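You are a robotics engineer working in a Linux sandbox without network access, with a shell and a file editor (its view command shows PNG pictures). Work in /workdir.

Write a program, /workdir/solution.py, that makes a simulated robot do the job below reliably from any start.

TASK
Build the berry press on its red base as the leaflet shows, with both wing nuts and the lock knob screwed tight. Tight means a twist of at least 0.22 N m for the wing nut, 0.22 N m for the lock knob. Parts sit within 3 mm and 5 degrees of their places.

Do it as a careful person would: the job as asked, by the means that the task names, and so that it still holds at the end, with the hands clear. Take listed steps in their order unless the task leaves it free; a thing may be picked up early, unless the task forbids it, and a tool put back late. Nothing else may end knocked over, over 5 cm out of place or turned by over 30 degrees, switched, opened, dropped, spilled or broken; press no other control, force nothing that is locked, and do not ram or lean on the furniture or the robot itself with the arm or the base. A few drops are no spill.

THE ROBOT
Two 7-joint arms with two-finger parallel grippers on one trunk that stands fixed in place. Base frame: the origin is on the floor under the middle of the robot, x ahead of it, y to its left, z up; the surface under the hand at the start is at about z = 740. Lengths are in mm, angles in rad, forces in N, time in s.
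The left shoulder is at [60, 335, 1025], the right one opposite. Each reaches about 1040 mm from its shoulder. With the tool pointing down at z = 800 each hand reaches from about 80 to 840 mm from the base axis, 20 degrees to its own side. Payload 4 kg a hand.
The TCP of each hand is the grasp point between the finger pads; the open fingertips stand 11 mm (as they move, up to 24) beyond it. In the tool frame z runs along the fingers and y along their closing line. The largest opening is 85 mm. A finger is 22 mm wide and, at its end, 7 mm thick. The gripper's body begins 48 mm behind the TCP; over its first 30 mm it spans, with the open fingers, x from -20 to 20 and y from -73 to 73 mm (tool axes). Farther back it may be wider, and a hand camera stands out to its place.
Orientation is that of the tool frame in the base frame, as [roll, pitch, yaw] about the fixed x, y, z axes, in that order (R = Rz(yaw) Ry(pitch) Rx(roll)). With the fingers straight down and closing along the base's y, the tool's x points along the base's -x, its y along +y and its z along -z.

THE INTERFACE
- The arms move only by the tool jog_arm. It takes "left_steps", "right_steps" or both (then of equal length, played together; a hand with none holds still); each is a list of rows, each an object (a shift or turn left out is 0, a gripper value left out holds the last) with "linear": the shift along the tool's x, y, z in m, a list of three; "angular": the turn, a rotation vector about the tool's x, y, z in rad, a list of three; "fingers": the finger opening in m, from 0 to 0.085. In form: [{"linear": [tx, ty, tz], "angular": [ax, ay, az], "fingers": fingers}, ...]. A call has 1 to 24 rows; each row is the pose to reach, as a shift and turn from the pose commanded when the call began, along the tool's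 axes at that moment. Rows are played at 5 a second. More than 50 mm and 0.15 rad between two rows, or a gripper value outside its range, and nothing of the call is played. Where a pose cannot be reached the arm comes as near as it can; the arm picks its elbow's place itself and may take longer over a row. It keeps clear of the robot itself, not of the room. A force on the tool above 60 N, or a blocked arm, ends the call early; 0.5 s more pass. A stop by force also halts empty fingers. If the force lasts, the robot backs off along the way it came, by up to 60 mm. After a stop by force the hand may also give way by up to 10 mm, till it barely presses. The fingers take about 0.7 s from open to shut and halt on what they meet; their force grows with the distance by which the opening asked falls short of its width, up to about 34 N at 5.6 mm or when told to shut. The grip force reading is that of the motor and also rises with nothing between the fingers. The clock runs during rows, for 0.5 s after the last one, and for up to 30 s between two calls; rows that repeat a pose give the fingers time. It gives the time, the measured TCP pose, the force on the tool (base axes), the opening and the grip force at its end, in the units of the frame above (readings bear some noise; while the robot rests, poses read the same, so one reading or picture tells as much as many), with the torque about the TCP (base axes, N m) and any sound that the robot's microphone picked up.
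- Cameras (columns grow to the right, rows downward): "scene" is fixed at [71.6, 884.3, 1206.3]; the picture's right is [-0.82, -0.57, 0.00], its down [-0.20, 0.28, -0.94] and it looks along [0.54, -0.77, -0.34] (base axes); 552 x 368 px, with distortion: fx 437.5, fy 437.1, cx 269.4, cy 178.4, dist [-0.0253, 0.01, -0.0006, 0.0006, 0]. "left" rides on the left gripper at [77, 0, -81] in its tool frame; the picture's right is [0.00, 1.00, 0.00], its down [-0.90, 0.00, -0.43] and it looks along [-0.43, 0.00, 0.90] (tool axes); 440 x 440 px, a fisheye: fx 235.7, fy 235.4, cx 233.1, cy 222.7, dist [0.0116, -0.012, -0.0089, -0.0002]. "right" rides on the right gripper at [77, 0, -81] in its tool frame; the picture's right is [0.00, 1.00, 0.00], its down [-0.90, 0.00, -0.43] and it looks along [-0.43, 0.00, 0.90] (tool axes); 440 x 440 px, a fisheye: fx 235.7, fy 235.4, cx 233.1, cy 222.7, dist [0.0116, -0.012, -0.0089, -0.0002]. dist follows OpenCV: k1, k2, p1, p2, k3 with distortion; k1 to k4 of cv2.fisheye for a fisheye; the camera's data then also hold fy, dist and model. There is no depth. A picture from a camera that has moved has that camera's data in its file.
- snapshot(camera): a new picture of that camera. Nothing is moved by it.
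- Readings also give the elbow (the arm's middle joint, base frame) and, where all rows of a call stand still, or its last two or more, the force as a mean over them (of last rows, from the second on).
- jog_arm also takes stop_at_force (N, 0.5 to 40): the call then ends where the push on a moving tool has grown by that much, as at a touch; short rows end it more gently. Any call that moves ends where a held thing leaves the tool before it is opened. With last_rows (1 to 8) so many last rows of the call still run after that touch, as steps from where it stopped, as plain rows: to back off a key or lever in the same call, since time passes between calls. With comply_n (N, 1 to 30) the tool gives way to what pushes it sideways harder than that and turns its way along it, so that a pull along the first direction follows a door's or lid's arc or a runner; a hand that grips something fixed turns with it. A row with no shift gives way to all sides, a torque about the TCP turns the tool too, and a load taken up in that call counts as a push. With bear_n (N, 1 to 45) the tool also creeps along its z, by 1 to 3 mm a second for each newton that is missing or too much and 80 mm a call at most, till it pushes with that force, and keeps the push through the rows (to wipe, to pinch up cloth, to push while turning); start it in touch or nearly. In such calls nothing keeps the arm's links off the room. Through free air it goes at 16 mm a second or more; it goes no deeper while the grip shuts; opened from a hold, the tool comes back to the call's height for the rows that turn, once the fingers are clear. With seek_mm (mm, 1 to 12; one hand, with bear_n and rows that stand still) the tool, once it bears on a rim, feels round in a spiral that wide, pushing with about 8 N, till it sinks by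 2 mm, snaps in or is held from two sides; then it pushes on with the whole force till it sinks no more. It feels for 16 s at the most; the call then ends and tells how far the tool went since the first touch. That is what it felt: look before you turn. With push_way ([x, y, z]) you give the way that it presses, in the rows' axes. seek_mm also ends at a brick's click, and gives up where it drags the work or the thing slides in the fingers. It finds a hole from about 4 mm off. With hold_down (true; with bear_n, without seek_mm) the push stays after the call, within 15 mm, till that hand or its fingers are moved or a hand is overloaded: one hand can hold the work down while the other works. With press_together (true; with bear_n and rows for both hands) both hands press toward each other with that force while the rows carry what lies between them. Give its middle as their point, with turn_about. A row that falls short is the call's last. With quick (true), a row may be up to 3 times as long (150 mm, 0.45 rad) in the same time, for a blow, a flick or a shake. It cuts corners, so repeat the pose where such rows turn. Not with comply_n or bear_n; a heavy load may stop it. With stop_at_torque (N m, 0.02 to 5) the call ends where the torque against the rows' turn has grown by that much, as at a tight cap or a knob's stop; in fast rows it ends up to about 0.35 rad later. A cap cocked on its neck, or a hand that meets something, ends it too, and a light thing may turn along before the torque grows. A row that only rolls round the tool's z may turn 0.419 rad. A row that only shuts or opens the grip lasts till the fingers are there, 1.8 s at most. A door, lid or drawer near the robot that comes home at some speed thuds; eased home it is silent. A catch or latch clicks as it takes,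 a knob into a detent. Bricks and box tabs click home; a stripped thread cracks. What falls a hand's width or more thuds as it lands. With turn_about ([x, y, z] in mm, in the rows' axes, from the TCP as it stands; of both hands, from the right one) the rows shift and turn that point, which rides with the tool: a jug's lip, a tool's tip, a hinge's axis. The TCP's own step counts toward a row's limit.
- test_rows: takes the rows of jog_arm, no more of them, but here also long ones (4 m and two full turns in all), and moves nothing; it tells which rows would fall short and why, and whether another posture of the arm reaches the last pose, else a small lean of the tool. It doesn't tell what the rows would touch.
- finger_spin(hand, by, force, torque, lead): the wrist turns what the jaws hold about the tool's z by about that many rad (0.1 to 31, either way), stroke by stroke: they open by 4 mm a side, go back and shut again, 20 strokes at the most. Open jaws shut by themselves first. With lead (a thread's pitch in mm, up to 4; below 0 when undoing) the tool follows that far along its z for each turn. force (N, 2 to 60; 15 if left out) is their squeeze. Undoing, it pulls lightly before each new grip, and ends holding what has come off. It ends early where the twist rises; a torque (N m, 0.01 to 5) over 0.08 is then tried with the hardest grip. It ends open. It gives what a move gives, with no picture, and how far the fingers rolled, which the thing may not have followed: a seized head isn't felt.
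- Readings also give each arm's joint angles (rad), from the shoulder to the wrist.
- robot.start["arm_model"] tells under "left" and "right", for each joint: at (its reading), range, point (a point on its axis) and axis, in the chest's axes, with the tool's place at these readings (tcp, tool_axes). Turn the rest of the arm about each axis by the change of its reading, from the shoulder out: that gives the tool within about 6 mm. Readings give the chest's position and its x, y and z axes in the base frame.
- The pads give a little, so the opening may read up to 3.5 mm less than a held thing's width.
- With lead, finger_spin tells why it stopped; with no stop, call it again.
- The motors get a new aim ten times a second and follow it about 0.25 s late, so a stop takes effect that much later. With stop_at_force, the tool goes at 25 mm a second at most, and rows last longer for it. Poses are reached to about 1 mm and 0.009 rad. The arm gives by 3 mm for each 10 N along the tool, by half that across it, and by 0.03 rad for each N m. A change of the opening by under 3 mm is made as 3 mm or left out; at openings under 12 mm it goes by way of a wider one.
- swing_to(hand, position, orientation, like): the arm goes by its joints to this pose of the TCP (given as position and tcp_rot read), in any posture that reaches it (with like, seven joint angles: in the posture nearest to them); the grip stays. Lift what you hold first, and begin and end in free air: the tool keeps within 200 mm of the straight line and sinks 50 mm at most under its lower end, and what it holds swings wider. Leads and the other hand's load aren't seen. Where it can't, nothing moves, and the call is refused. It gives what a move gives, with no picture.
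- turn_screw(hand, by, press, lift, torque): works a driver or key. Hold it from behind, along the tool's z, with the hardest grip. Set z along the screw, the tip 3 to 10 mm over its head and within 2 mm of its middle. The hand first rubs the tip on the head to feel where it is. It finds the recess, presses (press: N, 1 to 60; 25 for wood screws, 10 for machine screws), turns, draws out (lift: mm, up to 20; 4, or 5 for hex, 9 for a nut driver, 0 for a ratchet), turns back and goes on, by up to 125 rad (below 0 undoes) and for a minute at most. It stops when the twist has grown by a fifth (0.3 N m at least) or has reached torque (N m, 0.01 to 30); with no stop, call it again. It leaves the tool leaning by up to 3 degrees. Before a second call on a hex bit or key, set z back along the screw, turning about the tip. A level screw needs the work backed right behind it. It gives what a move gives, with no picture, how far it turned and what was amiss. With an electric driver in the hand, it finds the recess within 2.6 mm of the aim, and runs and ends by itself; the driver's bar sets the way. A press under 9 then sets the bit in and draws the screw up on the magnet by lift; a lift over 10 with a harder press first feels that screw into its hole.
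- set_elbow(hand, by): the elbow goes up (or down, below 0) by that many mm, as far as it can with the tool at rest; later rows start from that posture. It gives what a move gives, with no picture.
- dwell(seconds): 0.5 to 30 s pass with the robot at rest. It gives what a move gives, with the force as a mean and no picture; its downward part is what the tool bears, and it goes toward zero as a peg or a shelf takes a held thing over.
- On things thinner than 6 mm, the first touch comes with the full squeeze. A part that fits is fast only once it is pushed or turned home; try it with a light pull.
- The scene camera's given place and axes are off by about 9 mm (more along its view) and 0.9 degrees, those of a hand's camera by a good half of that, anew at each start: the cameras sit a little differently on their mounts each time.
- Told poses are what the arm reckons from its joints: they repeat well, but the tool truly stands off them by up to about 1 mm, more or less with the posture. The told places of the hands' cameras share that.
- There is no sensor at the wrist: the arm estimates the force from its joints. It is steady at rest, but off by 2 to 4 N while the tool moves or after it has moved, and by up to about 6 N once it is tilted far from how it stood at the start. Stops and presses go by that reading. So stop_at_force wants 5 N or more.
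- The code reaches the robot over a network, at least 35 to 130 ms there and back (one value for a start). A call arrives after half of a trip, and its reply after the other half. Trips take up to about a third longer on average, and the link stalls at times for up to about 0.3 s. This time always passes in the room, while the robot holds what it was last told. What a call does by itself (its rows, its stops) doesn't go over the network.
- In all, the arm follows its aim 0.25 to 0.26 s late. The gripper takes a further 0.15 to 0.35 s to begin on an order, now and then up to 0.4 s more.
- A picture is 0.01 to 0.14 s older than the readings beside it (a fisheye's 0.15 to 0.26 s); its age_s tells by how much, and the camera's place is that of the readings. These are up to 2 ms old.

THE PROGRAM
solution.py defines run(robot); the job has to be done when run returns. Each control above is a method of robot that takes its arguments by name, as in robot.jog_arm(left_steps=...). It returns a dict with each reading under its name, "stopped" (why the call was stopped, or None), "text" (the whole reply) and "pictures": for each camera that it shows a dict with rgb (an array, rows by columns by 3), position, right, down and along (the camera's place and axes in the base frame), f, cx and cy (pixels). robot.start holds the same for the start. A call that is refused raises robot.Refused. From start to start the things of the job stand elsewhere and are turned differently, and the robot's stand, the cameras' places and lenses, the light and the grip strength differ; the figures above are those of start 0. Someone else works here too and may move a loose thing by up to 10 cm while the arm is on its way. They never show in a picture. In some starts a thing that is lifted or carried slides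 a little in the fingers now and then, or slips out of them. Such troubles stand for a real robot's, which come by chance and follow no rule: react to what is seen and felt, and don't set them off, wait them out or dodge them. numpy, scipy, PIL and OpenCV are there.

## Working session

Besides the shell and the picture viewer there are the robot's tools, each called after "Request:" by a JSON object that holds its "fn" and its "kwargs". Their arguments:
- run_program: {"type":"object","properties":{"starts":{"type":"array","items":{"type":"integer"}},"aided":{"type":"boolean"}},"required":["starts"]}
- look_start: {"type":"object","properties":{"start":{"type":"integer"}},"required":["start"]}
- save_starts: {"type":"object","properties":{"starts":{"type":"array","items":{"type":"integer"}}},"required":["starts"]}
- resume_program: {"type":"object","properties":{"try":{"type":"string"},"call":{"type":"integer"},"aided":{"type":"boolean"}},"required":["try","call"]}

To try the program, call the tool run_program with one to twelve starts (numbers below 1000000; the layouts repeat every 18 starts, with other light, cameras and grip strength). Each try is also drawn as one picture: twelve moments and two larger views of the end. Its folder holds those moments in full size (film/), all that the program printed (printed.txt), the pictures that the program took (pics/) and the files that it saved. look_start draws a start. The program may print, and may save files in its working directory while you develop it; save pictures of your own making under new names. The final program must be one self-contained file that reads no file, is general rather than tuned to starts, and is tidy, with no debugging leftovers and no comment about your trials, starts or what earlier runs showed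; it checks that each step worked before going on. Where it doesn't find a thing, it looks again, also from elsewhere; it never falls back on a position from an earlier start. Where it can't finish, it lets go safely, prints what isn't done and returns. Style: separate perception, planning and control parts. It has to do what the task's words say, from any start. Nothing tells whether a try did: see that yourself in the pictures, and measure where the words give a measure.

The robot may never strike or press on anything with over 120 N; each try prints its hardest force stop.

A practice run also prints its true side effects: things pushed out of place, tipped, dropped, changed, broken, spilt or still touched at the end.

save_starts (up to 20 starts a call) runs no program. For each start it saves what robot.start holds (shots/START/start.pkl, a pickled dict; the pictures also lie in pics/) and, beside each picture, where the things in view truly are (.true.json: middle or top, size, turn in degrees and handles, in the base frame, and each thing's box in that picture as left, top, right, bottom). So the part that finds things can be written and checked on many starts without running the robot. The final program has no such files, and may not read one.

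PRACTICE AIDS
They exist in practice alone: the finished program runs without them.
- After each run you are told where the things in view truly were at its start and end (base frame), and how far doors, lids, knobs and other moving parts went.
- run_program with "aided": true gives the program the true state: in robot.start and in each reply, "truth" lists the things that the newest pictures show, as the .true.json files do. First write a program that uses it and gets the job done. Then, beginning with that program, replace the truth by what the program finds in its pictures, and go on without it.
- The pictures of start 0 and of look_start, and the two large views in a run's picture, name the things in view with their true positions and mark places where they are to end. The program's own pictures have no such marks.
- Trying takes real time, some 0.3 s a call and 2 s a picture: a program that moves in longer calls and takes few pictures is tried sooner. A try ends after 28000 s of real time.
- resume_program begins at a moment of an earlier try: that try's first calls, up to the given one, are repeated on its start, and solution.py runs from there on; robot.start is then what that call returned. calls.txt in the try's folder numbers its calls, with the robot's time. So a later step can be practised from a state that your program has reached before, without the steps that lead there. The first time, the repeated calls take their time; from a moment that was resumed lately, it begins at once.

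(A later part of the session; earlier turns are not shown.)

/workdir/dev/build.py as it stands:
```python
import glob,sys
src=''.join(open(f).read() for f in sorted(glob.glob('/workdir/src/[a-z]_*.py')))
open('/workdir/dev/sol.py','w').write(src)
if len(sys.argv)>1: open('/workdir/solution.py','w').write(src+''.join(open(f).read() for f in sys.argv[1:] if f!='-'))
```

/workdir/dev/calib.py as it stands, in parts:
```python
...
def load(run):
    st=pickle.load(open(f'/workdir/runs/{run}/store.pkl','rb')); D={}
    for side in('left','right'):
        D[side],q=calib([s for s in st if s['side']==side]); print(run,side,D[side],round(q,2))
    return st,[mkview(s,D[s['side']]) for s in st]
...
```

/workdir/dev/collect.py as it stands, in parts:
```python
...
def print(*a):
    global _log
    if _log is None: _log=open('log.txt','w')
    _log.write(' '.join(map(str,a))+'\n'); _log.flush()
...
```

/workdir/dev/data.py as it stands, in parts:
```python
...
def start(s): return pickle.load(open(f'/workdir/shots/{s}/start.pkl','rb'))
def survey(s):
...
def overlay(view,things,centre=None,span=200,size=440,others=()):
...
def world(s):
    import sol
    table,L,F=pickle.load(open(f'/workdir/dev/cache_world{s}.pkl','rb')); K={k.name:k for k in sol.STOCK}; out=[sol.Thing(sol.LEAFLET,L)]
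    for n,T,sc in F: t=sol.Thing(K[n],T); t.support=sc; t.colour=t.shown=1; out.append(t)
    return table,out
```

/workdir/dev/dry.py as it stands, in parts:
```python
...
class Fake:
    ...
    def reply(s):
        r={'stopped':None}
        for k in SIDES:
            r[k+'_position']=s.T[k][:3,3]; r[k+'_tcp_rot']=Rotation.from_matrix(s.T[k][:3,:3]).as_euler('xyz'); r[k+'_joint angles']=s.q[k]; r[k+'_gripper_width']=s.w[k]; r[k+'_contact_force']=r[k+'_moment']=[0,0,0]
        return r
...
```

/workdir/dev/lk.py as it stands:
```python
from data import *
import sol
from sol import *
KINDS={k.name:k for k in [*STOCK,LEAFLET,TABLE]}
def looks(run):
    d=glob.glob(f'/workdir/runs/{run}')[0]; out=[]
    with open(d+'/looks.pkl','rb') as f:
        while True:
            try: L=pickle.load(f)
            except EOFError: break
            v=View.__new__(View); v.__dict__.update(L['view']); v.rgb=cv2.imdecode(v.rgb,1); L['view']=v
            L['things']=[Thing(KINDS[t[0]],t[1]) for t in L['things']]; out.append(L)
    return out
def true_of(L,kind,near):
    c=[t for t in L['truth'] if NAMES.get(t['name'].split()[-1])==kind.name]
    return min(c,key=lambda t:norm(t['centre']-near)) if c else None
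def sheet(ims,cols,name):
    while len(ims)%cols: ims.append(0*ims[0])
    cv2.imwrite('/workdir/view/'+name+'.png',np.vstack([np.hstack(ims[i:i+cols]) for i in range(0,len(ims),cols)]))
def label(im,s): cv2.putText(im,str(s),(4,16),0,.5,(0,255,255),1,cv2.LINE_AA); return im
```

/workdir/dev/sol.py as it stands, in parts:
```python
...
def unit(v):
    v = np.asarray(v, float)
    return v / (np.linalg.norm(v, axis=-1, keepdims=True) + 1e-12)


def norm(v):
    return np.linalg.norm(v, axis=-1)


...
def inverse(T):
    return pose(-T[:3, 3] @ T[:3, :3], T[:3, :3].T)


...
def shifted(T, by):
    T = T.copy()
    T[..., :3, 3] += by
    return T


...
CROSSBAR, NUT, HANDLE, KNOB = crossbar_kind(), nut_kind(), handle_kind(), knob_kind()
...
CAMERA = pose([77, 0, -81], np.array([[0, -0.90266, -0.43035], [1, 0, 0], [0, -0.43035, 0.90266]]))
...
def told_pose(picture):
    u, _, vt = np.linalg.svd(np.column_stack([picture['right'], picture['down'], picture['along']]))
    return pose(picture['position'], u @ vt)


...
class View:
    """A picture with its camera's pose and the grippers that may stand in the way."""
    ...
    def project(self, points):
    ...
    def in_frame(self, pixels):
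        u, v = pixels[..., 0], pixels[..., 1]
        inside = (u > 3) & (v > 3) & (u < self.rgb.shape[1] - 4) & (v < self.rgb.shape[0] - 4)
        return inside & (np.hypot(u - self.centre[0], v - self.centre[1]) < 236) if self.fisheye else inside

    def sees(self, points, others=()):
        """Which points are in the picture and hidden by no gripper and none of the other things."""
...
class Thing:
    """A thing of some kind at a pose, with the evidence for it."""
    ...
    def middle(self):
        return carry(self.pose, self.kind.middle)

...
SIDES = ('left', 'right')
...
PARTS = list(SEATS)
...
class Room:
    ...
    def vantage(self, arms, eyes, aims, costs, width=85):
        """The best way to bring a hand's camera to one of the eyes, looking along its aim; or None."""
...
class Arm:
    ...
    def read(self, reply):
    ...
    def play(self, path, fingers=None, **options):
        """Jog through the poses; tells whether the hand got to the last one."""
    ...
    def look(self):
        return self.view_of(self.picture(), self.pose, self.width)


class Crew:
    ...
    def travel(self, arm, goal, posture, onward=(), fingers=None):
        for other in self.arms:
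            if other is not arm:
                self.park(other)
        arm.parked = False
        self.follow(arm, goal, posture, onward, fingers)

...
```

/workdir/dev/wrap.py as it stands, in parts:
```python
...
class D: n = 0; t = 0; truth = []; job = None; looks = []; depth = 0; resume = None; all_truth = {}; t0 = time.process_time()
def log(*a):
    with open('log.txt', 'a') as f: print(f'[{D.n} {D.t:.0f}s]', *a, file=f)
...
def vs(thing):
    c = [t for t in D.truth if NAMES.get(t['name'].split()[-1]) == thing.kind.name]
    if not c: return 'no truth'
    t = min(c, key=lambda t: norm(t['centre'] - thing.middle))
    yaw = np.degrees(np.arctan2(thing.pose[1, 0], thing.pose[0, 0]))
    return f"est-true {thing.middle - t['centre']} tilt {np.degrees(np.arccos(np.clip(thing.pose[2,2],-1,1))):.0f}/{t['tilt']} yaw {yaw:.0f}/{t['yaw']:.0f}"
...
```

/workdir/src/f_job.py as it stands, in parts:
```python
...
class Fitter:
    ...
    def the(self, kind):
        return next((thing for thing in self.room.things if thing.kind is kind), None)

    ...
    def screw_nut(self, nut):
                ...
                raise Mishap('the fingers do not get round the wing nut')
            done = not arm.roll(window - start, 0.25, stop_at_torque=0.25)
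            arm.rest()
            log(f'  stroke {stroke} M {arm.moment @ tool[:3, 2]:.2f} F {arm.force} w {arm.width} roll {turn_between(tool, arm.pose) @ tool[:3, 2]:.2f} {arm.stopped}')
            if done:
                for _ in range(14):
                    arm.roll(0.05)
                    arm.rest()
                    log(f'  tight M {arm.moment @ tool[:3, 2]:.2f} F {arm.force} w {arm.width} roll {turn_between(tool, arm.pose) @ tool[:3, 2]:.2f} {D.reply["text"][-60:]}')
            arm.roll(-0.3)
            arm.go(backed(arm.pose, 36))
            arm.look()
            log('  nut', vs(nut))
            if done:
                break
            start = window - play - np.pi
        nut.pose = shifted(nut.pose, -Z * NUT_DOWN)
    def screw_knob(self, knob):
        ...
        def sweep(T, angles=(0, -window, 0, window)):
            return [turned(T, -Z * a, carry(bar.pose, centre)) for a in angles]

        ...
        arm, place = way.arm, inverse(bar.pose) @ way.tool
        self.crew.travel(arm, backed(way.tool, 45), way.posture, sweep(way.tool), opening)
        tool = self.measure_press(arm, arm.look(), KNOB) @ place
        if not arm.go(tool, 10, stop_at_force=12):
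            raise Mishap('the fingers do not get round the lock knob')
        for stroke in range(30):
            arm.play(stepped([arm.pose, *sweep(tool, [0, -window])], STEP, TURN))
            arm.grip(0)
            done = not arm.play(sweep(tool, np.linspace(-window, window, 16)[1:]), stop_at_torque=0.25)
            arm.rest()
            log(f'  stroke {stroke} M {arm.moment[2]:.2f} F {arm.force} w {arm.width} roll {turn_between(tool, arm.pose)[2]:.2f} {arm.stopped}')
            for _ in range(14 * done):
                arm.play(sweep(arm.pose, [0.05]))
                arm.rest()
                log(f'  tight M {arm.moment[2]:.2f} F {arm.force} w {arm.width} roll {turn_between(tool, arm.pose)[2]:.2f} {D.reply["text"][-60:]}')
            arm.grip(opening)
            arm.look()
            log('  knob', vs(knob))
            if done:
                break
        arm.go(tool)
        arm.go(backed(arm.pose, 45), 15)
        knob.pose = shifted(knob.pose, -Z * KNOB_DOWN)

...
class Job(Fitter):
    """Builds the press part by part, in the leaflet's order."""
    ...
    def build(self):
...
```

```bash
cd /workdir/dev; cat > t31.py <<'E'
from lk import *
ims=[]
for run in ('010_start1013','010_start1007','010_start1009'):
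    Ls=[L for L in looks(run) if L['load'] and L['load'][0]=='lock knob']
    for L in Ls[:2]:
        t=Thing(KNOB,L['tool']@L['load'][1]); v=L['view']
        ims.append(label(overlay(v,[],t.middle,80,330),f"{run[-4:]} {L['call']}"))
        ims.append(overlay(v,[t],t.middle,80,330))
sheet(ims,4,'a')
E
python3 t31.py
```

```text
(no output)
```

View /workdir/view/a.png

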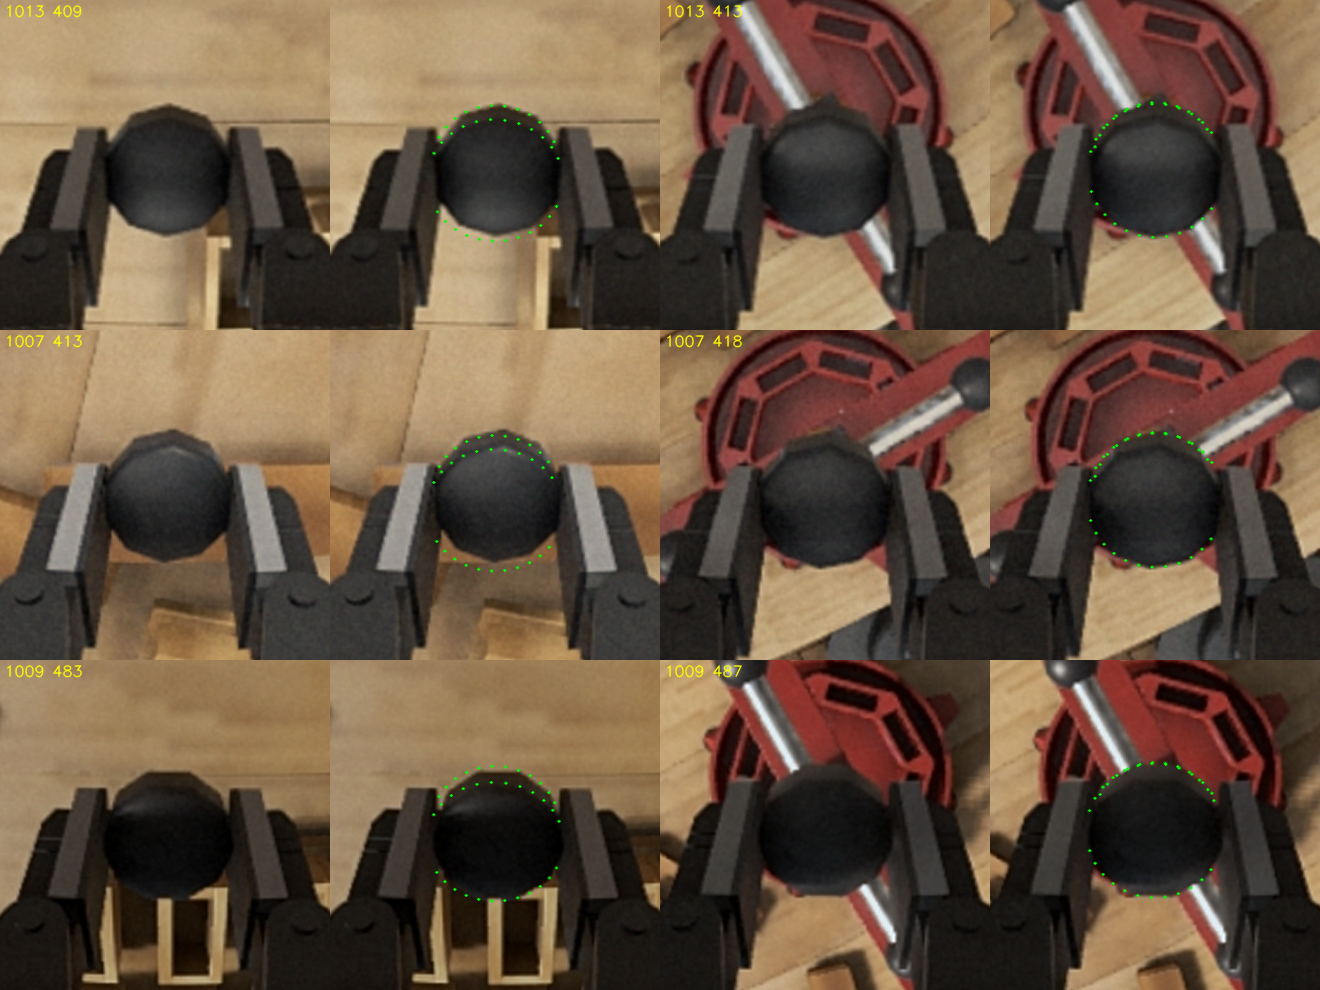

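```bash
cd /workdir/dev; ls ../runs/010_start1009/pics | tail -22 | tr '\n' ' '; cat ../runs/010_start1009/pics/$(ls ../runs/010_start1009/pics | grep 'left.json' | tail -1) | head -c 600; echo; cat > t32.py <<'E'
from lk import *
from PIL import Image
import os
def pics(run):
    d=glob.glob(f'/workdir/runs/{run}')[0]; out=[]
    st=pickle.load(open(sorted(glob.glob(d+'/state_*.pkl'))[0],'rb')); mount={k:a[0] for k,a in zip(SIDES,st['arms'])}
    for f in sorted(glob.glob(d+'/pics/*.png')):
        side=f.split('_')[-1][:-4]
        if side=='scene' or not os.path.exists(f[:-4]+'.json'): continue
        p=json.load(open(f[:-4]+'.json')); p['rgb']=np.array(Image.open(f).convert('RGB'))
        p.setdefault('f',p.get('fx'))
        T=told_pose(p)@inverse(CAMERA); v=View(p,T@mount[side],[]); v.name=os.path.basename(f); v.tool=T; out.append(v)
    return out
if __name__=='__main__':
    ims=[]
    for run,c in (('010_start1007',[622,-305,754]),('010_start1007',[640.7,-55.7,754]),('010_start1009',[628,13,1020]),('010_start1013',[574,-29,1020])):
        c=np.array(c,float); V=[v for v in pics(run) if v.in_frame(v.project(c)) and norm(v.eye-c)<260]
        V=sorted(V,key=lambda v:abs(unit(v.eye-c)[2]))[:6]
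        for v in V: ims.append(label(overlay(v,[],c,70,220),f'{v.name[:4]} {unit(v.eye-c)[2]:.2f} {norm(v.eye-c):.0f}'))
        while len(ims)%6: ims.append(0*ims[0])
    sheet(ims,6,'a')
E
python3 t32.py
```

```text
576_left.json 576_left.png 585_left.json 585_left.png 594_left.json 594_left.png 603_left.json 603_left.png 611_left.json 611_left.png 621_left.json 621_left.png 629_left.json 629_left.png 638_left.json 638_left.png 647_left.json 647_left.png 656_left.json 656_left.png 693_left.json 693_left.png {"position": [680.3, -11.5, 1134.4], "right": [-0.4244, -0.9055, -0.0026], "down": [-0.8828, 0.4132, 0.2232], "along": [-0.201, 0.097, -0.9748], "f": 235.7, "cx": 233.1, "cy": 222.7, "fy": 235.4, "dist": [0.0116, -0.012, -0.0089, -0.0002], "model": "fisheye", "age_s": 0.202}
```

View /workdir/view/a.png

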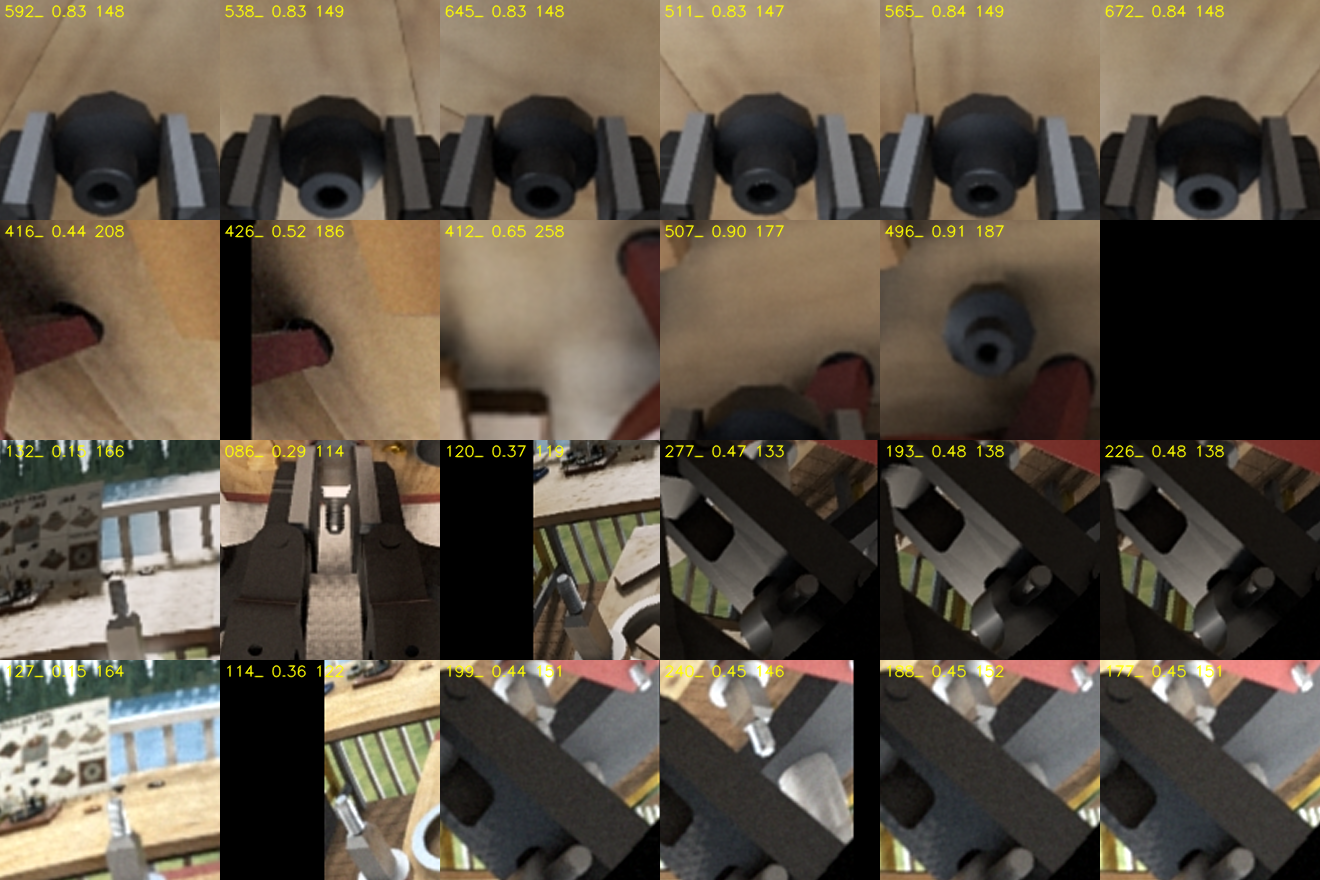

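```bash
cd /workdir/dev; cat > t33.py <<'E'
from t32 import *
ims=[]
Ls=looks('010_start1009')
c=np.array([628,13,1018.])
for L in [L for L in Ls if L['call']>=487][:3]+[L for L in Ls if L['call']>=487][3::4]+[Ls[-1]]:
    ims.append(label(overlay(L['view'],[],c,70,260),L['call']))
for run,call in (('010_start1009',473),('010_start1013',399),('010_start1007',403)):
    L=[L for L in looks(run) if L['call']==call][0]; t=[t for t in L['things'] if t.kind is KNOB][0]
    ims.append(label(overlay(L['view'],[],t.middle,70,260),L['call']))
for run,call in (('010_start1013',424),('010_start1007',429)):
    L=[L for L in looks(run) if L['call']==call][0]; t=[t for t in L['things'] if t.kind is KNOB][0]
    ims.append(label(overlay(L['view'],[],t.middle,70,260),L['call']))
# far side views
out=[]
for s in SURVEYS:
    if s>17: continue
    table,V=survey(s); k=[t for t in world(s)[1] if t.kind is KNOB]
    for v in V:
        for t in k:
            if v.sees(t.middle[None])[0]: out.append((unit(v.eye-t.middle)[2]+norm(v.eye-t.middle)/1500,v,t))
for _,v,t in sorted(out,key=lambda o:o[0])[:3]: ims.append(overlay(v,[],t.middle,70,260))
sheet(ims,5,'a')
E
python3 t33.py; ls ../runs ../view | head -60 | tr '\n' ' '
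```

```text
../runs: 002_start0 003_start0 004_start0 004_start1 004_start10 004_start6 005_start11 005_start12 005_start14 005_start15 005_start16 005_start17 005_start2 005_start3 005_start5 005_start7 005_start8 005_start9 006_start0 007_start0 007_start108 007_start126 007_start144 007_start162 007_start18 007_start180 007_start198 007_start36 007_start54 007_start72 007_start90 008_start216 008_start234 008_start252 008_start270 008_start288 009_start1 009_start1014 009_start11 009_start5 009_start507 010_start1000 010_start1007 010_start1009 010_start1013  ../view: a.png b.png g0.png g1.png g2.png 
```

View /workdir/view/a.png

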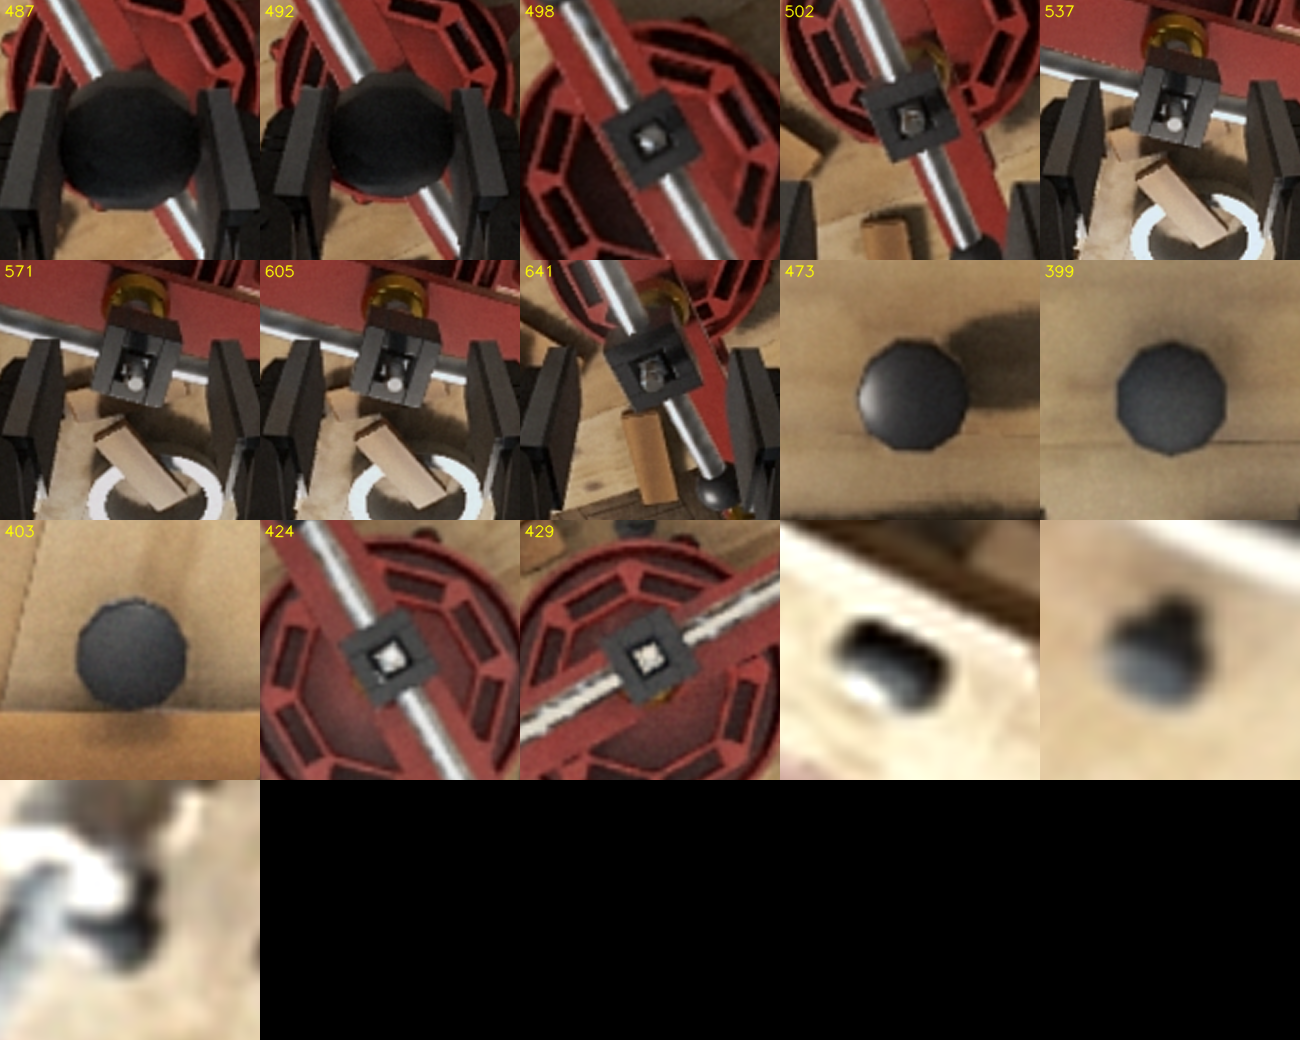

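```bash
cd /workdir/runs; grep -A16 'stroke 12' 010_start1007/log.txt | cut -c1-75; grep -A16 'stroke 12' 010_start1009/log.txt | head -17| cut -c1-75; grep -c . 010_start1009/calls.log; grep 'stop_at_torque' 010_start100[79]/calls.log | grep stopped | cut -c1-200; ls 010_start1009; tail -5 010_start1009/printed.txt
```

```text
[313 479s]   stroke 12 M 0.03 F [ 0.3 -0.4 -0.3] w 25.0 roll 0.48 None
[315 480s]   tight M 0.18 F [ 1.  -0.6  0.4] w 25.0 roll 0.53 st axes: [[1.
[317 482s]   tight M 0.06 F [ 1.5 -0.8  0.6] w 25.3 roll 0.57 st axes: [[1.
[319 485s]   tight M 0.24 F [ 0.9 -2.   1.2] w 25.0 roll 0.62 st axes: [[1.
[321 487s]   tight M -0.02 F [ 0.2 -1.1  0.8] w 26.2 roll 0.67 st axes: [[1
[323 490s]   tight M -0.44 F [-0.6 -2.8 -0.5] w 26.9 roll 0.70 st axes: [[1
[325 491s]   tight M -0.58 F [ 0.5 -1.6  1.7] w 26.9 roll 0.75 st axes: [[1
[327 493s]   tight M -0.67 F [-0.2 -1.6  1.9] w 26.9 roll 0.80 st axes: [[1
[329 495s]   tight M -0.76 F [ 2.1 -1.8  0.3] w 26.9 roll 0.85 st axes: [[1
[331 497s]   tight M -0.76 F [ 1.2 -2.1  1.3] w 27.2 roll 0.90 st axes: [[1
[333 499s]   tight M -0.87 F [ 0.6 -2.   2.3] w 27.5 roll 0.94 st axes: [[1
[335 501s]   tight M -0.90 F [-0.6 -1.7  2.2] w 27.5 roll 0.99 st axes: [[1
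[337 503s]   tight M -1.01 F [ 1.8 -2.5  1.1] w 28.2 roll 1.04 st axes: [[1
[339 504s]   tight M -0.97 F [ 0.5 -1.6  2.4] w 28.5 roll 1.09 st axes: [[1
[341 506s]   tight M -1.04 F [-0.9 -1.2  2.4] w 28.8 roll 1.14 st axes: [[1
[346 510s]   nut est-true [ 0.8 -0.8  8. ] tilt 0/0 yaw -110/-41
[346 510s] STATE wing nut cpu 34
[403 649s]   stroke 12 M 0.06 F [ 1.4 -0.8 -0.7] w 25.2 roll 1.88 None
[405 652s]   tight M -0.12 F [0.8 0.1 0.5] w 25.5 roll 1.92 st axes: [[1.0,
[407 655s]   tight M -0.18 F [ 1.1  0.1 -1. ] w 26.4 roll 1.97 st axes: [[1
[409 657s]   tight M -0.73 F [ 0.2 -1.2 -2. ] w 25.5 roll 2.00 st axes: [[1
[411 660s]   tight M -0.48 F [ 2.7 -1.1 -0.9] w 27.5 roll 2.06 : [[1.0, 0.0
[413 662s]   tight M -0.82 F [-0.7  0.1  0.7] w 27.5 roll 2.11 st axes: [[1
[415 664s]   tight M -0.78 F [ 1.2 -0.3 -0.9] w 27.5 roll 2.15 st axes: [[1
[417 666s]   tight M -0.88 F [-0.1  0.  -0.3] w 28.1 roll 2.20 st axes: [[1
[419 667s]   tight M -1.02 F [-1.  -0.9  0.3] w 28.4 roll 2.25 st axes: [[1
[421 669s]   tight M -0.88 F [-0.7 -0.6 -0.7] w 28.4 roll 2.30 st axes: [[1
[423 671s]   tight M -1.00 F [ 0.3 -0.1 -1.2] w 28.7 roll 2.35 st axes: [[1
[425 673s]   tight M -1.18 F [ 0.9 -0.4 -1.1] w 29.3 roll 2.40 st axes: [[1
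[427 675s]   tight M -1.09 F [ 1.8 -0.4 -0.9] w 29.3 roll 2.44 st axes: [[1
[429 677s]   tight M -1.21 F [ 4.1  0.6 -1.5] w 29.6 roll 2.49 : [[1.0, 0.0
[431 679s]   tight M -1.21 F [ 4.9  0.9 -1.2] w 29.9 roll 2.54 : [[1.0, 0.0
[436 683s]   nut est-true [-1.1 -1.   8. ] tilt 0/0 yaw 0/128
[436 683s] STATE wing nut cpu 38
643
010_start1007/calls.log:119 193.1 jog_arm {'stop_at_torque': 0.25} r 5 p[ 543.1 -116.2  977.2] F[0.1 1.2 0.6] M[-0.27, -0.16, -0.06] w25.3/0.0 q7 -1.693 stopped in row 5 (right hand): the torque grew 
010_start1007/calls.log:312 477.6 jog_arm {'stop_at_torque': 0.25} l 16 p[536.   96.  977.2] F[ 0.3 -0.3 -0.4] M[0.07, -0.06, -0.04] w22.1/0.0 q7 0.323 stopped in row 12 (left hand): the torque grew b
010_start1009/calls.log:209 359.2 jog_arm {'stop_at_torque': 0.25} r 16 p[725.9  10.5 977.9] F[ 2.1 -1.5  0.9] M[-0.14, 0.28, 0.0] w25.5/0.0 q7 -1.3 stopped in row 14 (right hand): the torque grew by 
010_start1009/calls.log:402 648.3 jog_arm {'stop_at_torque': 0.25} r 16 p[520.4  11.9 975.9] F[ 1.5  0.1 -0.6] M[0.08, 0.06, 0.72] w24.1/18.8 q7 -1.435 stopped in row 16 (right hand): the torque grew 
010_start1009/calls.log:608 972.7 jog_arm {'stop_at_torque': 0.25} l 15 p[ 626.5   11.7 1037.6] F[-1.2  0.3  2.5] M[0.0, -0.07, -0.07] w0.0/18.7 q7 -0.799 stopped in row 3 (left hand): the held thing 
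calls.log
calls.txt
film
film.png
log.txt
looks.pkl
pics
printed.txt
solution.py
state_243.pkl
state_436.pkl
state_46.pkl
state_467.pkl
state_643.pkl
state_77.pkl
```

```bash
cd /workdir/runs; sed -n '312,343p' 010_start1007/calls.log | cut -c1-130 | grep -v dwell; sed -n '400,433p' 010_start1009/calls.log | cut -c1-130| grep -v dwell; grep -il 'crack\|sound' 010_*/calls.txt; sed -n '398,404p' 010_start1009/calls.txt | cut -c1-250; python3 - <<'E'
import pickle
s=pickle.load(open('/workdir/shots/0/start.pkl','rb')); print(list(s))
E
```

```text
312 477.6 jog_arm {'stop_at_torque': 0.25} l 16 p[536.   96.  977.2] F[ 0.3 -0.3 -0.4] M[0.07, -0.06, -0.04] w22.1/0.0 q7 0.323 st
314 479.4 jog_arm  l 1 p[536.   96.  977.2] F[ 1.1 -0.5  0.5] M[0.12, 0.1, -0.17] w25.0/0.1 q7 0.37 
316 481.3 jog_arm  l 1 p[535.9  96.  977.4] F[ 1.3 -1.   0.5] M[0.27, 0.06, -0.04] w25.3/1.0 q7 0.412 
318 484.0 jog_arm  l 1 p[535.8  96.1 977.5] F[ 1.1 -2.1  0.7] M[0.29, -0.01, 0.49] w23.0/22.5 q7 0.438 
320 485.9 jog_arm  l 1 p[536.1  95.8 977.6] F[-0.1 -1.6  0.7] M[0.06, -0.18, 0.03] w26.2/3.0 q7 0.499 
322 488.5 jog_arm  l 1 p[536.   95.8 977.6] F[-1.1 -2.4  0.8] M[0.31, 0.09, 0.46] w27.2/16.7 q7 0.531 
324 490.3 jog_arm  l 1 p[536.1  95.9 977.6] F[-1.2 -0.9  3. ] M[0.08, -0.18, 0.79] w26.9/18.4 q7 0.565 
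326 492.2 jog_arm  l 1 p[536.1  95.8 977.6] F[-1.1 -1.3  1.7] M[-0.08, -0.39, 0.89] w26.9/19.2 q7 0.607 
328 494.0 jog_arm  l 1 p[536.1  95.8 977.6] F[ 0.3 -1.1  0.4] M[-0.03, -0.2, 1.01] w26.9/19.3 q7 0.653 
330 495.9 jog_arm  l 1 p[536.1  95.8 977.6] F[ 0.8 -2.   1.9] M[0.36, 0.41, 1.03] w27.2/19.8 q7 0.696 
332 497.8 jog_arm  l 1 p[536.   95.8 977.6] F[ 0.2 -2.8  0.7] M[-0.05, -0.27, 1.19] w27.2/20.3 q7 0.735 
334 499.6 jog_arm  l 1 p[536.1  95.8 977.6] F[ 1.4 -3.3  0.8] M[0.44, 0.37, 1.28] w27.5/20.7 q7 0.777 
336 501.5 jog_arm  l 1 p[536.1  95.8 977.6] F[ 1.7 -3.2  1.2] M[0.39, 0.42, 1.38] w28.2/22.0 q7 0.82 
338 503.4 jog_arm  l 1 p[536.1  95.7 977.6] F[-0.6 -2.2  1.2] M[0.01, -0.23, 1.32] w28.5/20.7 q7 0.862 
340 505.2 jog_arm  l 1 p[536.1  95.7 977.5] F[-0.1 -1.1  1.6] M[0.01, -0.04, 1.43] w28.8/21.9 q7 0.904 
342 507.2 jog_arm  l 1 p[535.3  95.5 977.5] F[-0.6 -1.4  0.4] M[0.19, -0.19, -0.07] w30.7/0.1 q7 0.761 stopped in row 1 (left hand
343 508.0 jog_arm  l 1 p[ 535.1   96.  1013.6] F[ 1.3 -2.1  1.3] M[0.31, 0.06, -0.25] w25.0/0.1 q7 0.764 
400 642.0 jog_arm  r 1 p[ 519.9   11.5 1012.3] F[1.  0.2 0.3] M[-0.19, 0.11, -0.08] w25.5/0.0 q7 1.618 
401 644.0 jog_arm {'stop_at_force': 12} r 4 p[520.4  11.1 975.8] F[-0.3  0.  -0.5] M[-0.01, 0.01, 0.16] w25.5/0.0 q7 1.583 
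402 648.3 jog_arm {'stop_at_torque': 0.25} r 16 p[520.4  11.9 975.9] F[ 1.5  0.1 -0.6] M[0.08, 0.06, 0.72] w24.1/18.8 q7 -1.435 st
404 651.0 jog_arm  r 1 p[520.   12.1 976.2] F[0.4 0.2 0.6] M[-0.2, 0.14, 0.73] w24.4/19.3 q7 -1.478 
406 653.5 jog_arm  r 1 p[520.3  12.2 975.3] F[0.6 0.4 0. ] M[-0.41, 0.33, 0.76] w25.2/20.1 q7 -1.517 
408 655.9 jog_arm  r 1 p[521.   11.7 975.9] F[ 0.7 -1.4  0. ] M[0.18, -0.01, 0.2] w27.3/3.4 q7 -1.583 
410 658.6 jog_arm  r 1 p[521.2  11.7 976. ] F[ 2.7 -1.1 -1.1] M[-0.14, -0.02, 0.5] w28.1/16.6 q7 -1.614 
412 660.6 jog_arm  r 1 p[521.   11.7 976. ] F[ 0.4 -0.1 -0.3] M[-0.46, -0.48, 0.94] w27.5/15.5 q7 -1.651 
414 662.5 jog_arm  r 1 p[521.1  11.7 976. ] F[ 1.4 -0.5 -0.9] M[-0.14, 0.08, 0.94] w27.5/15.0 q7 -1.693 
416 664.4 jog_arm  r 1 p[521.1  11.8 976. ] F[ 1.7 -0.7 -0.3] M[-0.01, 0.17, 1.05] w28.1/15.8 q7 -1.733 
418 666.3 jog_arm  r 1 p[521.1  11.8 976. ] F[-0.7 -1.2  0. ] M[-0.3, -0.42, 1.29] w28.1/16.2 q7 -1.778 
420 668.2 jog_arm  r 1 p[521.1  11.8 976. ] F[-0.1 -0.8 -0.8] M[-0.27, -0.44, 1.07] w28.4/17.0 q7 -1.827 
422 670.1 jog_arm  r 1 p[521.1  11.9 976. ] F[ 1.2 -1.1 -1.2] M[-0.03, 0.01, 1.3] w28.7/17.2 q7 -1.873 
424 672.0 jog_arm  r 1 p[521.1  11.9 976. ] F[ 1.8 -0.9 -1.1] M[-0.25, 0.08, 1.5] w28.7/17.7 q7 -1.911 
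426 674.1 jog_arm  r 1 p[521.1  12.  976. ] F[ 1.5 -0.5 -1. ] M[-0.12, 0.28, 1.68] w29.3/19.2 q7 -1.957 
428 676.0 jog_arm  r 1 p[521.  12. 976.] F[ 4.5  0.1 -1.6] M[-0.05, 0.36, 1.65] w29.6/19.1 q7 -1.997 
430 677.9 jog_arm  r 1 p[521.  12. 976.] F[ 5.4  0.1 -1.4] M[-0.03, 0.36, 1.62] w29.9/20.5 q7 -2.042 
432 679.9 jog_arm  r 1 p[521.   11.2 975.5] F[ 1.  -2.2 -0.9] M[0.1, 0.08, -0.03] w20.3/0.1 q7 -1.88 stopped in row 1 (right hand)
433 680.9 jog_arm  r 1 p[ 520.8   10.7 1012. ] F[ 0.1 -0.5 -0.6] M[-0.01, 0.01, -0.01] w24.9/0.0 q7 -1.899 
398 637.5 s dwell
399 641.2 s jog_arm
400 642.0 s jog_arm
401 644.0 s jog_arm
402 648.3 s jog_arm
403 649.4 s dwell
404 651.0 s jog_arm
['stopped', 'text', 'time_s', 'left_position', 'left_tcp_rot', 'left_contact_force', 'left_moment', 'left_gripper_width', 'left_grasp_force', 'left_joint angles', 'left_elbow', 'right_position', 'right_tcp_rot', 'right_contact_force', 'right_moment', 'right_gripper_width', 'right_grasp_force', 'right_joint angles', 'right_elbow', 'chest position', 'chest axes', 'pictures', 'arm_model']
```

```bash
cd /workdir; cat > dev/x2.py <<'E'
def side_views(job, c, skip, dist=150):
    for az in (0.3, 2.4, 4.5):
        for slant in (1.35, 1.2, 1.0, 0.8):
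            sides = np.array([[np.sin(slant) * np.cos(a), np.sin(slant) * np.sin(a), np.cos(slant)] for a in az + np.array([0, .4, -.4, .8, -.8])])
            way = job.room.vantage(job.arms, c + dist * sides, -sides, np.zeros(5))
            if way:
                try:
                    job.crew.travel(way.arm, way.tool, way.posture, fingers=85); way.arm.look(); log('SIDE', c, slant); break
                except Mishap: pass
_f2 = fit_in_hand
def fit_in_hand(kind, T, tool, *a, **k):
    t = _f2(kind, T, tool, *a, **k)
    if kind is KNOB:
        t.pose = shifted(T, tool[:3, 1] * ((t.pose - T)[:3, 3] @ tool[:3, 1]))
    return t
def plan(job):
    PARTS[:] = [CROSSBAR, HANDLE]
    job.build()
    PARTS[:] = [CROSSBAR, HANDLE, KNOB]
    k = job.the(KNOB); side_views(job, k.middle, [k])
    Job.check_seated = lambda s, arm, t: (arm.look(), side_views(s, t.middle, [t]))
    job.build()
    side_views(job, job.the(KNOB).middle, [])
E
sed -i 's/for stroke in range(30):\n            arm.play(stepped/XX/' src/f_job.py
python3 - <<'E'
s=open('/workdir/src/f_job.py').read()
s=s.replace("np.linspace(-window, window, 16)[1:]), stop_at_torque=0.25)","np.linspace(-window, window, 16)[1:]), stop_at_torque=0.38)")
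s=s.replace("""            for _ in range(14 * done):
                arm.play(sweep(arm.pose, [0.05]))""","""            if done and arm.width < 20:
                break
            for _ in range(14 * done):
                arm.play(sweep(arm.pose, [0.05]))""")
s=s.replace('{D.reply["text"][-60:]}','{[l for l in D.reply["text"].splitlines() if "ound" in l]}')
s=s.replace("""            log('  knob', vs(knob))
            if done:""","""            if done and stroke > 16:""")
open('/workdir/src/f_job.py','w').write(s)
E
python3 dev/build.py dev/wrap.py dev/x2.py
```

```text
(no output)
```

Request:
{"fn": "run_program", "kwargs": {"starts": [1013,1009], "aided": true}}

```text
start 1013: the program ran to its end; ended at 345 s after 203 calls; force stops 1, the hardest at 66 N; side effects: none; picture: runs/011_start1013/film.png
truly, at the start (base frame, mm): berry press base middle [574.0, -16.0, 849.0], turned 177.0 degrees; oak stave middle [699.0, 173.0, 746.0], turned 40.0 degrees; oak stave middle [744.0, 42.0, 746.0], turned 18.0 degrees; oak stave middle [632.0, 448.0, 746.0], turned -83.0 degrees; oak stave middle [876.0, 248.0, 746.0], turned 27.0 degrees; oak stave middle [583.0, 330.0, 760.0], turned 36.0 degrees; oak stave middle [723.0, 117.0, 746.0], turned -119.0 degrees; oak stave middle [618.0, 182.0, 746.0], turned 83.0 degrees; oak stave middle [746.0, -102.0, 746.0], turned 146.0 degrees; basket hoop middle [497.0, 269.0, 751.0], turned 171.0 degrees; sieve sleeve middle [762.0, -242.0, 802.0], turned 116.0 degrees; wooden plunger middle [666.0, -468.0, 804.0], turned -99.0 degrees; press crossbar middle [449.0, -275.0, 799.0], turned -82.0 degrees; press handle middle [631.0, -214.0, 749.0], turned -108.0 degrees; wing nut middle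 [655.0, -336.0, 749.0], turned 16.0 degrees; wing nut middle [536.0, -332.0, 749.0], turned 149.0 degrees
truly, at the end (base frame, mm): berry press base middle [560.0, -30.0, 849.0], turned -172.0 degrees; oak stave middle [699.0, 173.0, 746.0], turned 40.0 degrees; oak stave middle [744.0, 42.0, 746.0], turned 18.0 degrees; oak stave middle [632.0, 448.0, 746.0], turned -83.0 degrees; oak stave middle [876.0, 248.0, 746.0], turned 27.0 degrees; oak stave middle [583.0, 330.0, 760.0], turned 36.0 degrees; oak stave middle [723.0, 117.0, 746.0], turned -119.0 degrees; oak stave middle [618.0, 182.0, 746.0], turned 83.0 degrees; oak stave middle [746.0, -102.0, 746.0], turned 146.0 degrees; basket hoop middle [497.0, 269.0, 751.0], turned 171.0 degrees; sieve sleeve middle [762.0, -242.0, 802.0], turned 116.0 degrees; wooden plunger middle [666.0, -468.0, 804.0], turned -99.0 degrees; press crossbar middle [561.0, -41.0, 963.0], turned -172.0 degrees; press handle middle [561.0, -41.0, 993.0], turned 8.0 degrees; wing nut middle [655.0, -336.0, 749.0], turned 16.0 degrees; wing nut middle [536.0, -332.0, 749.0], turned 149.0 degrees
CRASH lution.py", line 1924, in free_seats
    seats = seats_of(kind, self.the(SEATS[kind].on))
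  File "solution.py", line 1260, in seats_of
    return shifted(carrier.pose @ np.array(spots), Z * SEATS[kind].height)
                   ^^^^^^^^^^^^
AttributeError: 'NoneType' object has no attribute 'pose'

start 1009: the program ran to its end; ended at 405 s after 203 calls; force stops 0; side effects: none; picture: runs/011_start1009/film.png
truly, at the start (base frame, mm): berry press base middle [628.0, 1.0, 849.0], turned 0.0 degrees; oak stave middle [430.0, 110.0, 746.0], turned -19.0 degrees; oak stave middle [592.0, 162.0, 746.0], turned 98.0 degrees; oak stave middle [466.0, 455.0, 746.0], turned -45.0 degrees; oak stave middle [558.0, 229.0, 769.0], turned 179.0 degrees; oak stave middle [785.0, 186.0, 746.0], turned 125.0 degrees; oak stave middle [775.0, 441.0, 746.0], turned -149.0 degrees; oak stave middle [623.0, 539.0, 746.0], turned 49.0 degrees; oak stave middle [593.0, 418.0, 746.0], turned 85.0 degrees; basket hoop middle [527.0, 283.0, 751.0], turned -91.0 degrees; sieve sleeve middle [751.0, -161.0, 802.0], turned 92.0 degrees; wooden plunger middle [839.0, -323.0, 804.0], turned 46.0 degrees; press crossbar middle [470.0, -217.0, 797.0], turned -89.0 degrees; press handle middle [604.0, -235.0, 749.0], turned -62.0 degrees; wing nut middle [727.0, -352.0, 749.0], turned -25.0 degrees; wing nut middle [589.0, -379.0, 749.0], turned 122.0 degrees
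truly, at the end (base frame, mm): berry press base middle [643.0, -9.0, 849.0], turned 9.0 degrees; oak stave middle [430.0, 110.0, 746.0], turned -19.0 degrees; oak stave middle [592.0, 162.0, 746.0], turned 98.0 degrees; oak stave middle [466.0, 455.0, 746.0], turned -45.0 degrees; oak stave middle [558.0, 229.0, 769.0], turned 179.0 degrees; oak stave middle [785.0, 186.0, 746.0], turned 125.0 degrees; oak stave middle [775.0, 441.0, 746.0], turned -149.0 degrees; oak stave middle [623.0, 539.0, 746.0], turned 49.0 degrees; oak stave middle [593.0, 418.0, 746.0], turned 85.0 degrees; basket hoop middle [527.0, 283.0, 751.0], turned -91.0 degrees; sieve sleeve middle [751.0, -161.0, 802.0], turned 92.0 degrees; wooden plunger middle [839.0, -323.0, 804.0], turned 46.0 degrees; press crossbar middle [640.0, 2.0, 963.0], turned -171.0 degrees; press handle middle [640.0, 3.0, 993.0], turned 9.0 degrees; wing nut middle [727.0, -352.0, 749.0], turned -25.0 degrees; lock knob middle [811.0, 319.0, 754.0], turned 35.0 degrees
CRASH lution.py", line 1924, in free_seats
    seats = seats_of(kind, self.the(SEATS[kind].on))
  File "solution.py", line 1260, in seats_of
    return shifted(carrier.pose @ np.array(spots), Z * SEATS[kind].height)
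                   ^^^^^^^^^^^^
AttributeError: 'NoneType' object has no attribute 'pose'
```

```bash
cd /workdir/runs; for s in 1013 1009; do echo == $s; sed -n '/STATE survey/,$p' 011_start$s/log.txt | cut -c1-190 | grep -v '^ \|missing' | head -50; done
```

```text
== 1013
[47 63s] STATE survey cpu 15
[47 63s] FETCH crossbar at [ 449.1 -275.5  800.2] right tilt 12 w 10 cost -0.1 direct True slide [0. 0. 0.]
[52 84s]  confirm moved 0.3 turn 0.0 est-true [ 0.1 -0.6  1.4] tilt 0/0 yaw 97/-82
[62 96s]  in hand support 0.71 shown 0.85 moved [-1.2  0.5  0.4] turn [ 0.2 -0.2  0.1] est-true [ 0.1 -1.2  1.2] tilt 0/0 yaw 98/-82
[66 104s]  in hand support 0.71 shown 0.84 moved [-0.1  0.1 -0.1] turn [-0.1 -0.1  0. ] est-true [-0.5  0.2  0.6] tilt 0/0 yaw -2/178
[66 104s]  press [574.2 -17.  849. ] est-true [ 0.2 -1.   0. ] tilt 0/0 yaw 177/177
[72 112s]  in hand support 0.69 shown 0.82 moved [-0.1 -0.1  0.4] turn [-0.  0. -0.] est-true [-0.1  0.2  0.5] tilt 0/0 yaw -3/178
[72 112s]  release at [572.9 -27.8 964.5] tool tilt 12 F [ 0.  -0.5 -5.1]
[78 118s]  on seat support 0.72 shown 0.98 views 1 misfit 0.20 moved [-0.3  0.4  0.3] est-true [0.4 0.4 0.8] tilt 0/0 yaw -2/178
[78 118s] STATE crossbar cpu 17
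[78 118s] FETCH handle at [ 631.9 -214.6  749.3] right tilt 12 w 23.0 cost -1.3 direct True slide [0. 0. 0.]
[82 123s]  confirm moved 0.5 turn 0.1 est-true [ 0.6 -0.2  0.2] tilt 0/0 yaw 72/-108
[92 133s]  in hand support 0.67 shown 0.84 moved [-0.2  0.2  0.1] turn [ 0.2 -0.1 -0.1] est-true [ 0.   0.2 -0.1] tilt 1/0 yaw 72/-108
[96 141s]  in hand support 0.56 shown 0.92 moved [ 0.2  0.6 -0.1] turn [-0.  -0.1 -0.1] est-true [-0.1 -1.1 -0.2] tilt 1/0 yaw 178/-3
[96 141s]  press [573.2 -28.4 963.5] est-true [ 0.2 -0.4  0.5] tilt 0/0 yaw -2/178
[102 148s]  in hand support 0.59 shown 0.91 moved [-0.1 -0.1 -0.1] turn [0.  0.  0.1] est-true [ 0.  -1.6 -0.2] tilt 0/0 yaw 177/-3
[102 148s]  release at [573.  -28.6 994.8] tool tilt 12 F [-0.3  0.1 -0.4]
[108 154s]  on seat support 0.73 shown 1.00 views 1 misfit 0.16 moved [ 0.1 -0.2 -0.1] est-true [-0.7 -1.6  0.1] tilt 1/0 yaw 177/-3
[108 154s] STATE handle cpu 19
[113 165s] SIDE [813.7 377.9 754. ] 1.35
[118 177s] SIDE [813.7 377.9 754. ] 1.2
[162 234s] SEARCH NEAR [574.4 -17.1 849. ]
[163 266s] MISHAP halted on the way (None)
[164 268s] MISHAP halted on the way (stopped in row 4 (left hand): the force on the tool passed its limit at 66 N (the readings are from after the stop); the commanded pose is now the measur
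[165 271s] MISHAP halted on the way (None)
[165 271s] SEARCH NEAR [705.8 290.  755.8]
[174 283s] SEARCH NEAR [497.8 269.4 751.5]
[183 298s] SEARCH NEAR [ 762.7 -242.8  802.5]
[194 326s] SEARCH NEAR [ 666.6 -469.   804. ]
[203 345s] STATE survey cpu 73
[203 345s] Traceback (most recent call last):
AttributeError: 'NoneType' object has no attribute 'pose'

[203 345s] END cpu 73
== 1009
[46 66s] STATE survey cpu 25
[46 66s] FETCH crossbar at [ 468.5 -217.2  796.8] left tilt 28 w 10 cost -0.0 direct True slide [0. 0. 0.]
[50 98s]  confirm moved 1.4 turn 0.3 est-true [-1.3  0.3  1.1] tilt 11/11 yaw 91/-89
[60 110s]  in hand support 0.73 shown 0.86 moved [-1.   0.5  1.8] turn [ 0.  -0.4  0. ] est-true [-0.2  1.   0.7] tilt 11/11 yaw -89/-89
[65 122s]  in hand support 0.63 shown 0.84 moved [-2.7  0.1 -0.4] turn [-0.1 -0.2 -0.1] est-true [ 0.3 -0.6  2.7] tilt 0/3 yaw -179/-180
[65 122s]  press [627.8   1.6 849. ] est-true [-0.2  0.6 -0. ] tilt 0/0 yaw 0/0
[68 144s]  SEEK 4 
[71 147s]  in hand support 0.65 shown 0.83 moved [1.8 0.3 1. ] turn [-0.6  0.1 -0.6] est-true [ 0.1 -0.7  0.1] tilt 0/0 yaw 180/-180
[71 147s]  release at [629.1  13.3 964.1] tool tilt 24 F [-10.4  -1.7   4.4]
[77 154s]  on seat support 0.71 shown 0.97 views 1 misfit 0.34 moved [ 0.9  0.4 -0.2] est-true [-0.3 -1.   0.3] tilt 0/0 yaw -180/-180
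[77 154s] STATE crossbar cpu 27
[77 154s] FETCH handle at [ 602.4 -235.6  749.3] left tilt 24 w 23.0 cost 0.9 direct True slide [0. 0. 0.]
[82 164s]  confirm moved 0.6 turn 0.1 est-true [-1.1 -0.1  0.2] tilt 0/0 yaw 118/-62
[92 176s]  in hand support 0.67 shown 0.93 moved [-0.3  0.7  0. ] turn [-0.1 -0.2  0. ] est-true [-0.5 -0.2  0.6] tilt 0/0 yaw 118/-62
[96 182s]  in hand support 0.68 shown 0.87 moved [ 0.1 -0.3 -0.1] turn [ 0.  -0.   0.1] est-true [-0.7 -0.8  0.6] tilt 0/0 yaw -179/1
[96 182s]  press [628.3  13.2 963.5] est-true [-0.7 -0.8  0.5] tilt 0/0 yaw -180/-180
[102 189s]  in hand support 0.72 shown 0.86 moved [ 0.  -0.1 -0. ] turn [ 0.  -0.  -0.1] est-true [-0.5 -0.5 -0.2] tilt 0/0 yaw -179/1
[102 189s]  release at [628.5  13.5 993.8] tool tilt 24 F [0.  0.  1.3]
[108 195s]  on seat support 0.78 shown 1.00 views 1 misfit 0.08 moved [-0.1 -0.   0. ] est-true [-0.8 -0.8  0.3] tilt 0/0 yaw -180/1
[108 195s] STATE handle cpu 28
[113 206s] SIDE [811.2 319.4 754. ] 1.35
[118 220s] SIDE [811.2 319.4 754. ] 1.2
[163 282s] SEARCH NEAR [627.    1.5 849. ]
[164 316s] MISHAP halted on the way (stopped in row 11 (left hand): the arm was blocked (hand on something outside); the commanded pose is now the measured one)
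[165 320s] MISHAP halted on the way (stopped in row 15 (left hand): the arm was blocked (hand on something outside); the commanded pose is now the measured one)
[166 325s] MISHAP halted on the way (None)
[166 325s] SEARCH NEAR [705.6 290.  755.8]
[175 339s] SEARCH NEAR [527.2 282.9 751.5]
[184 356s] SEARCH NEAR [ 750.8 -162.3  802.5]
[194 384s] SEARCH NEAR [ 837.3 -324.   804. ]
[203 405s] STATE survey cpu 85
[203 405s] Traceback (most recent call last):
AttributeError: 'NoneType' object has no attribute 'pose'

[203 405s] END cpu 85
```

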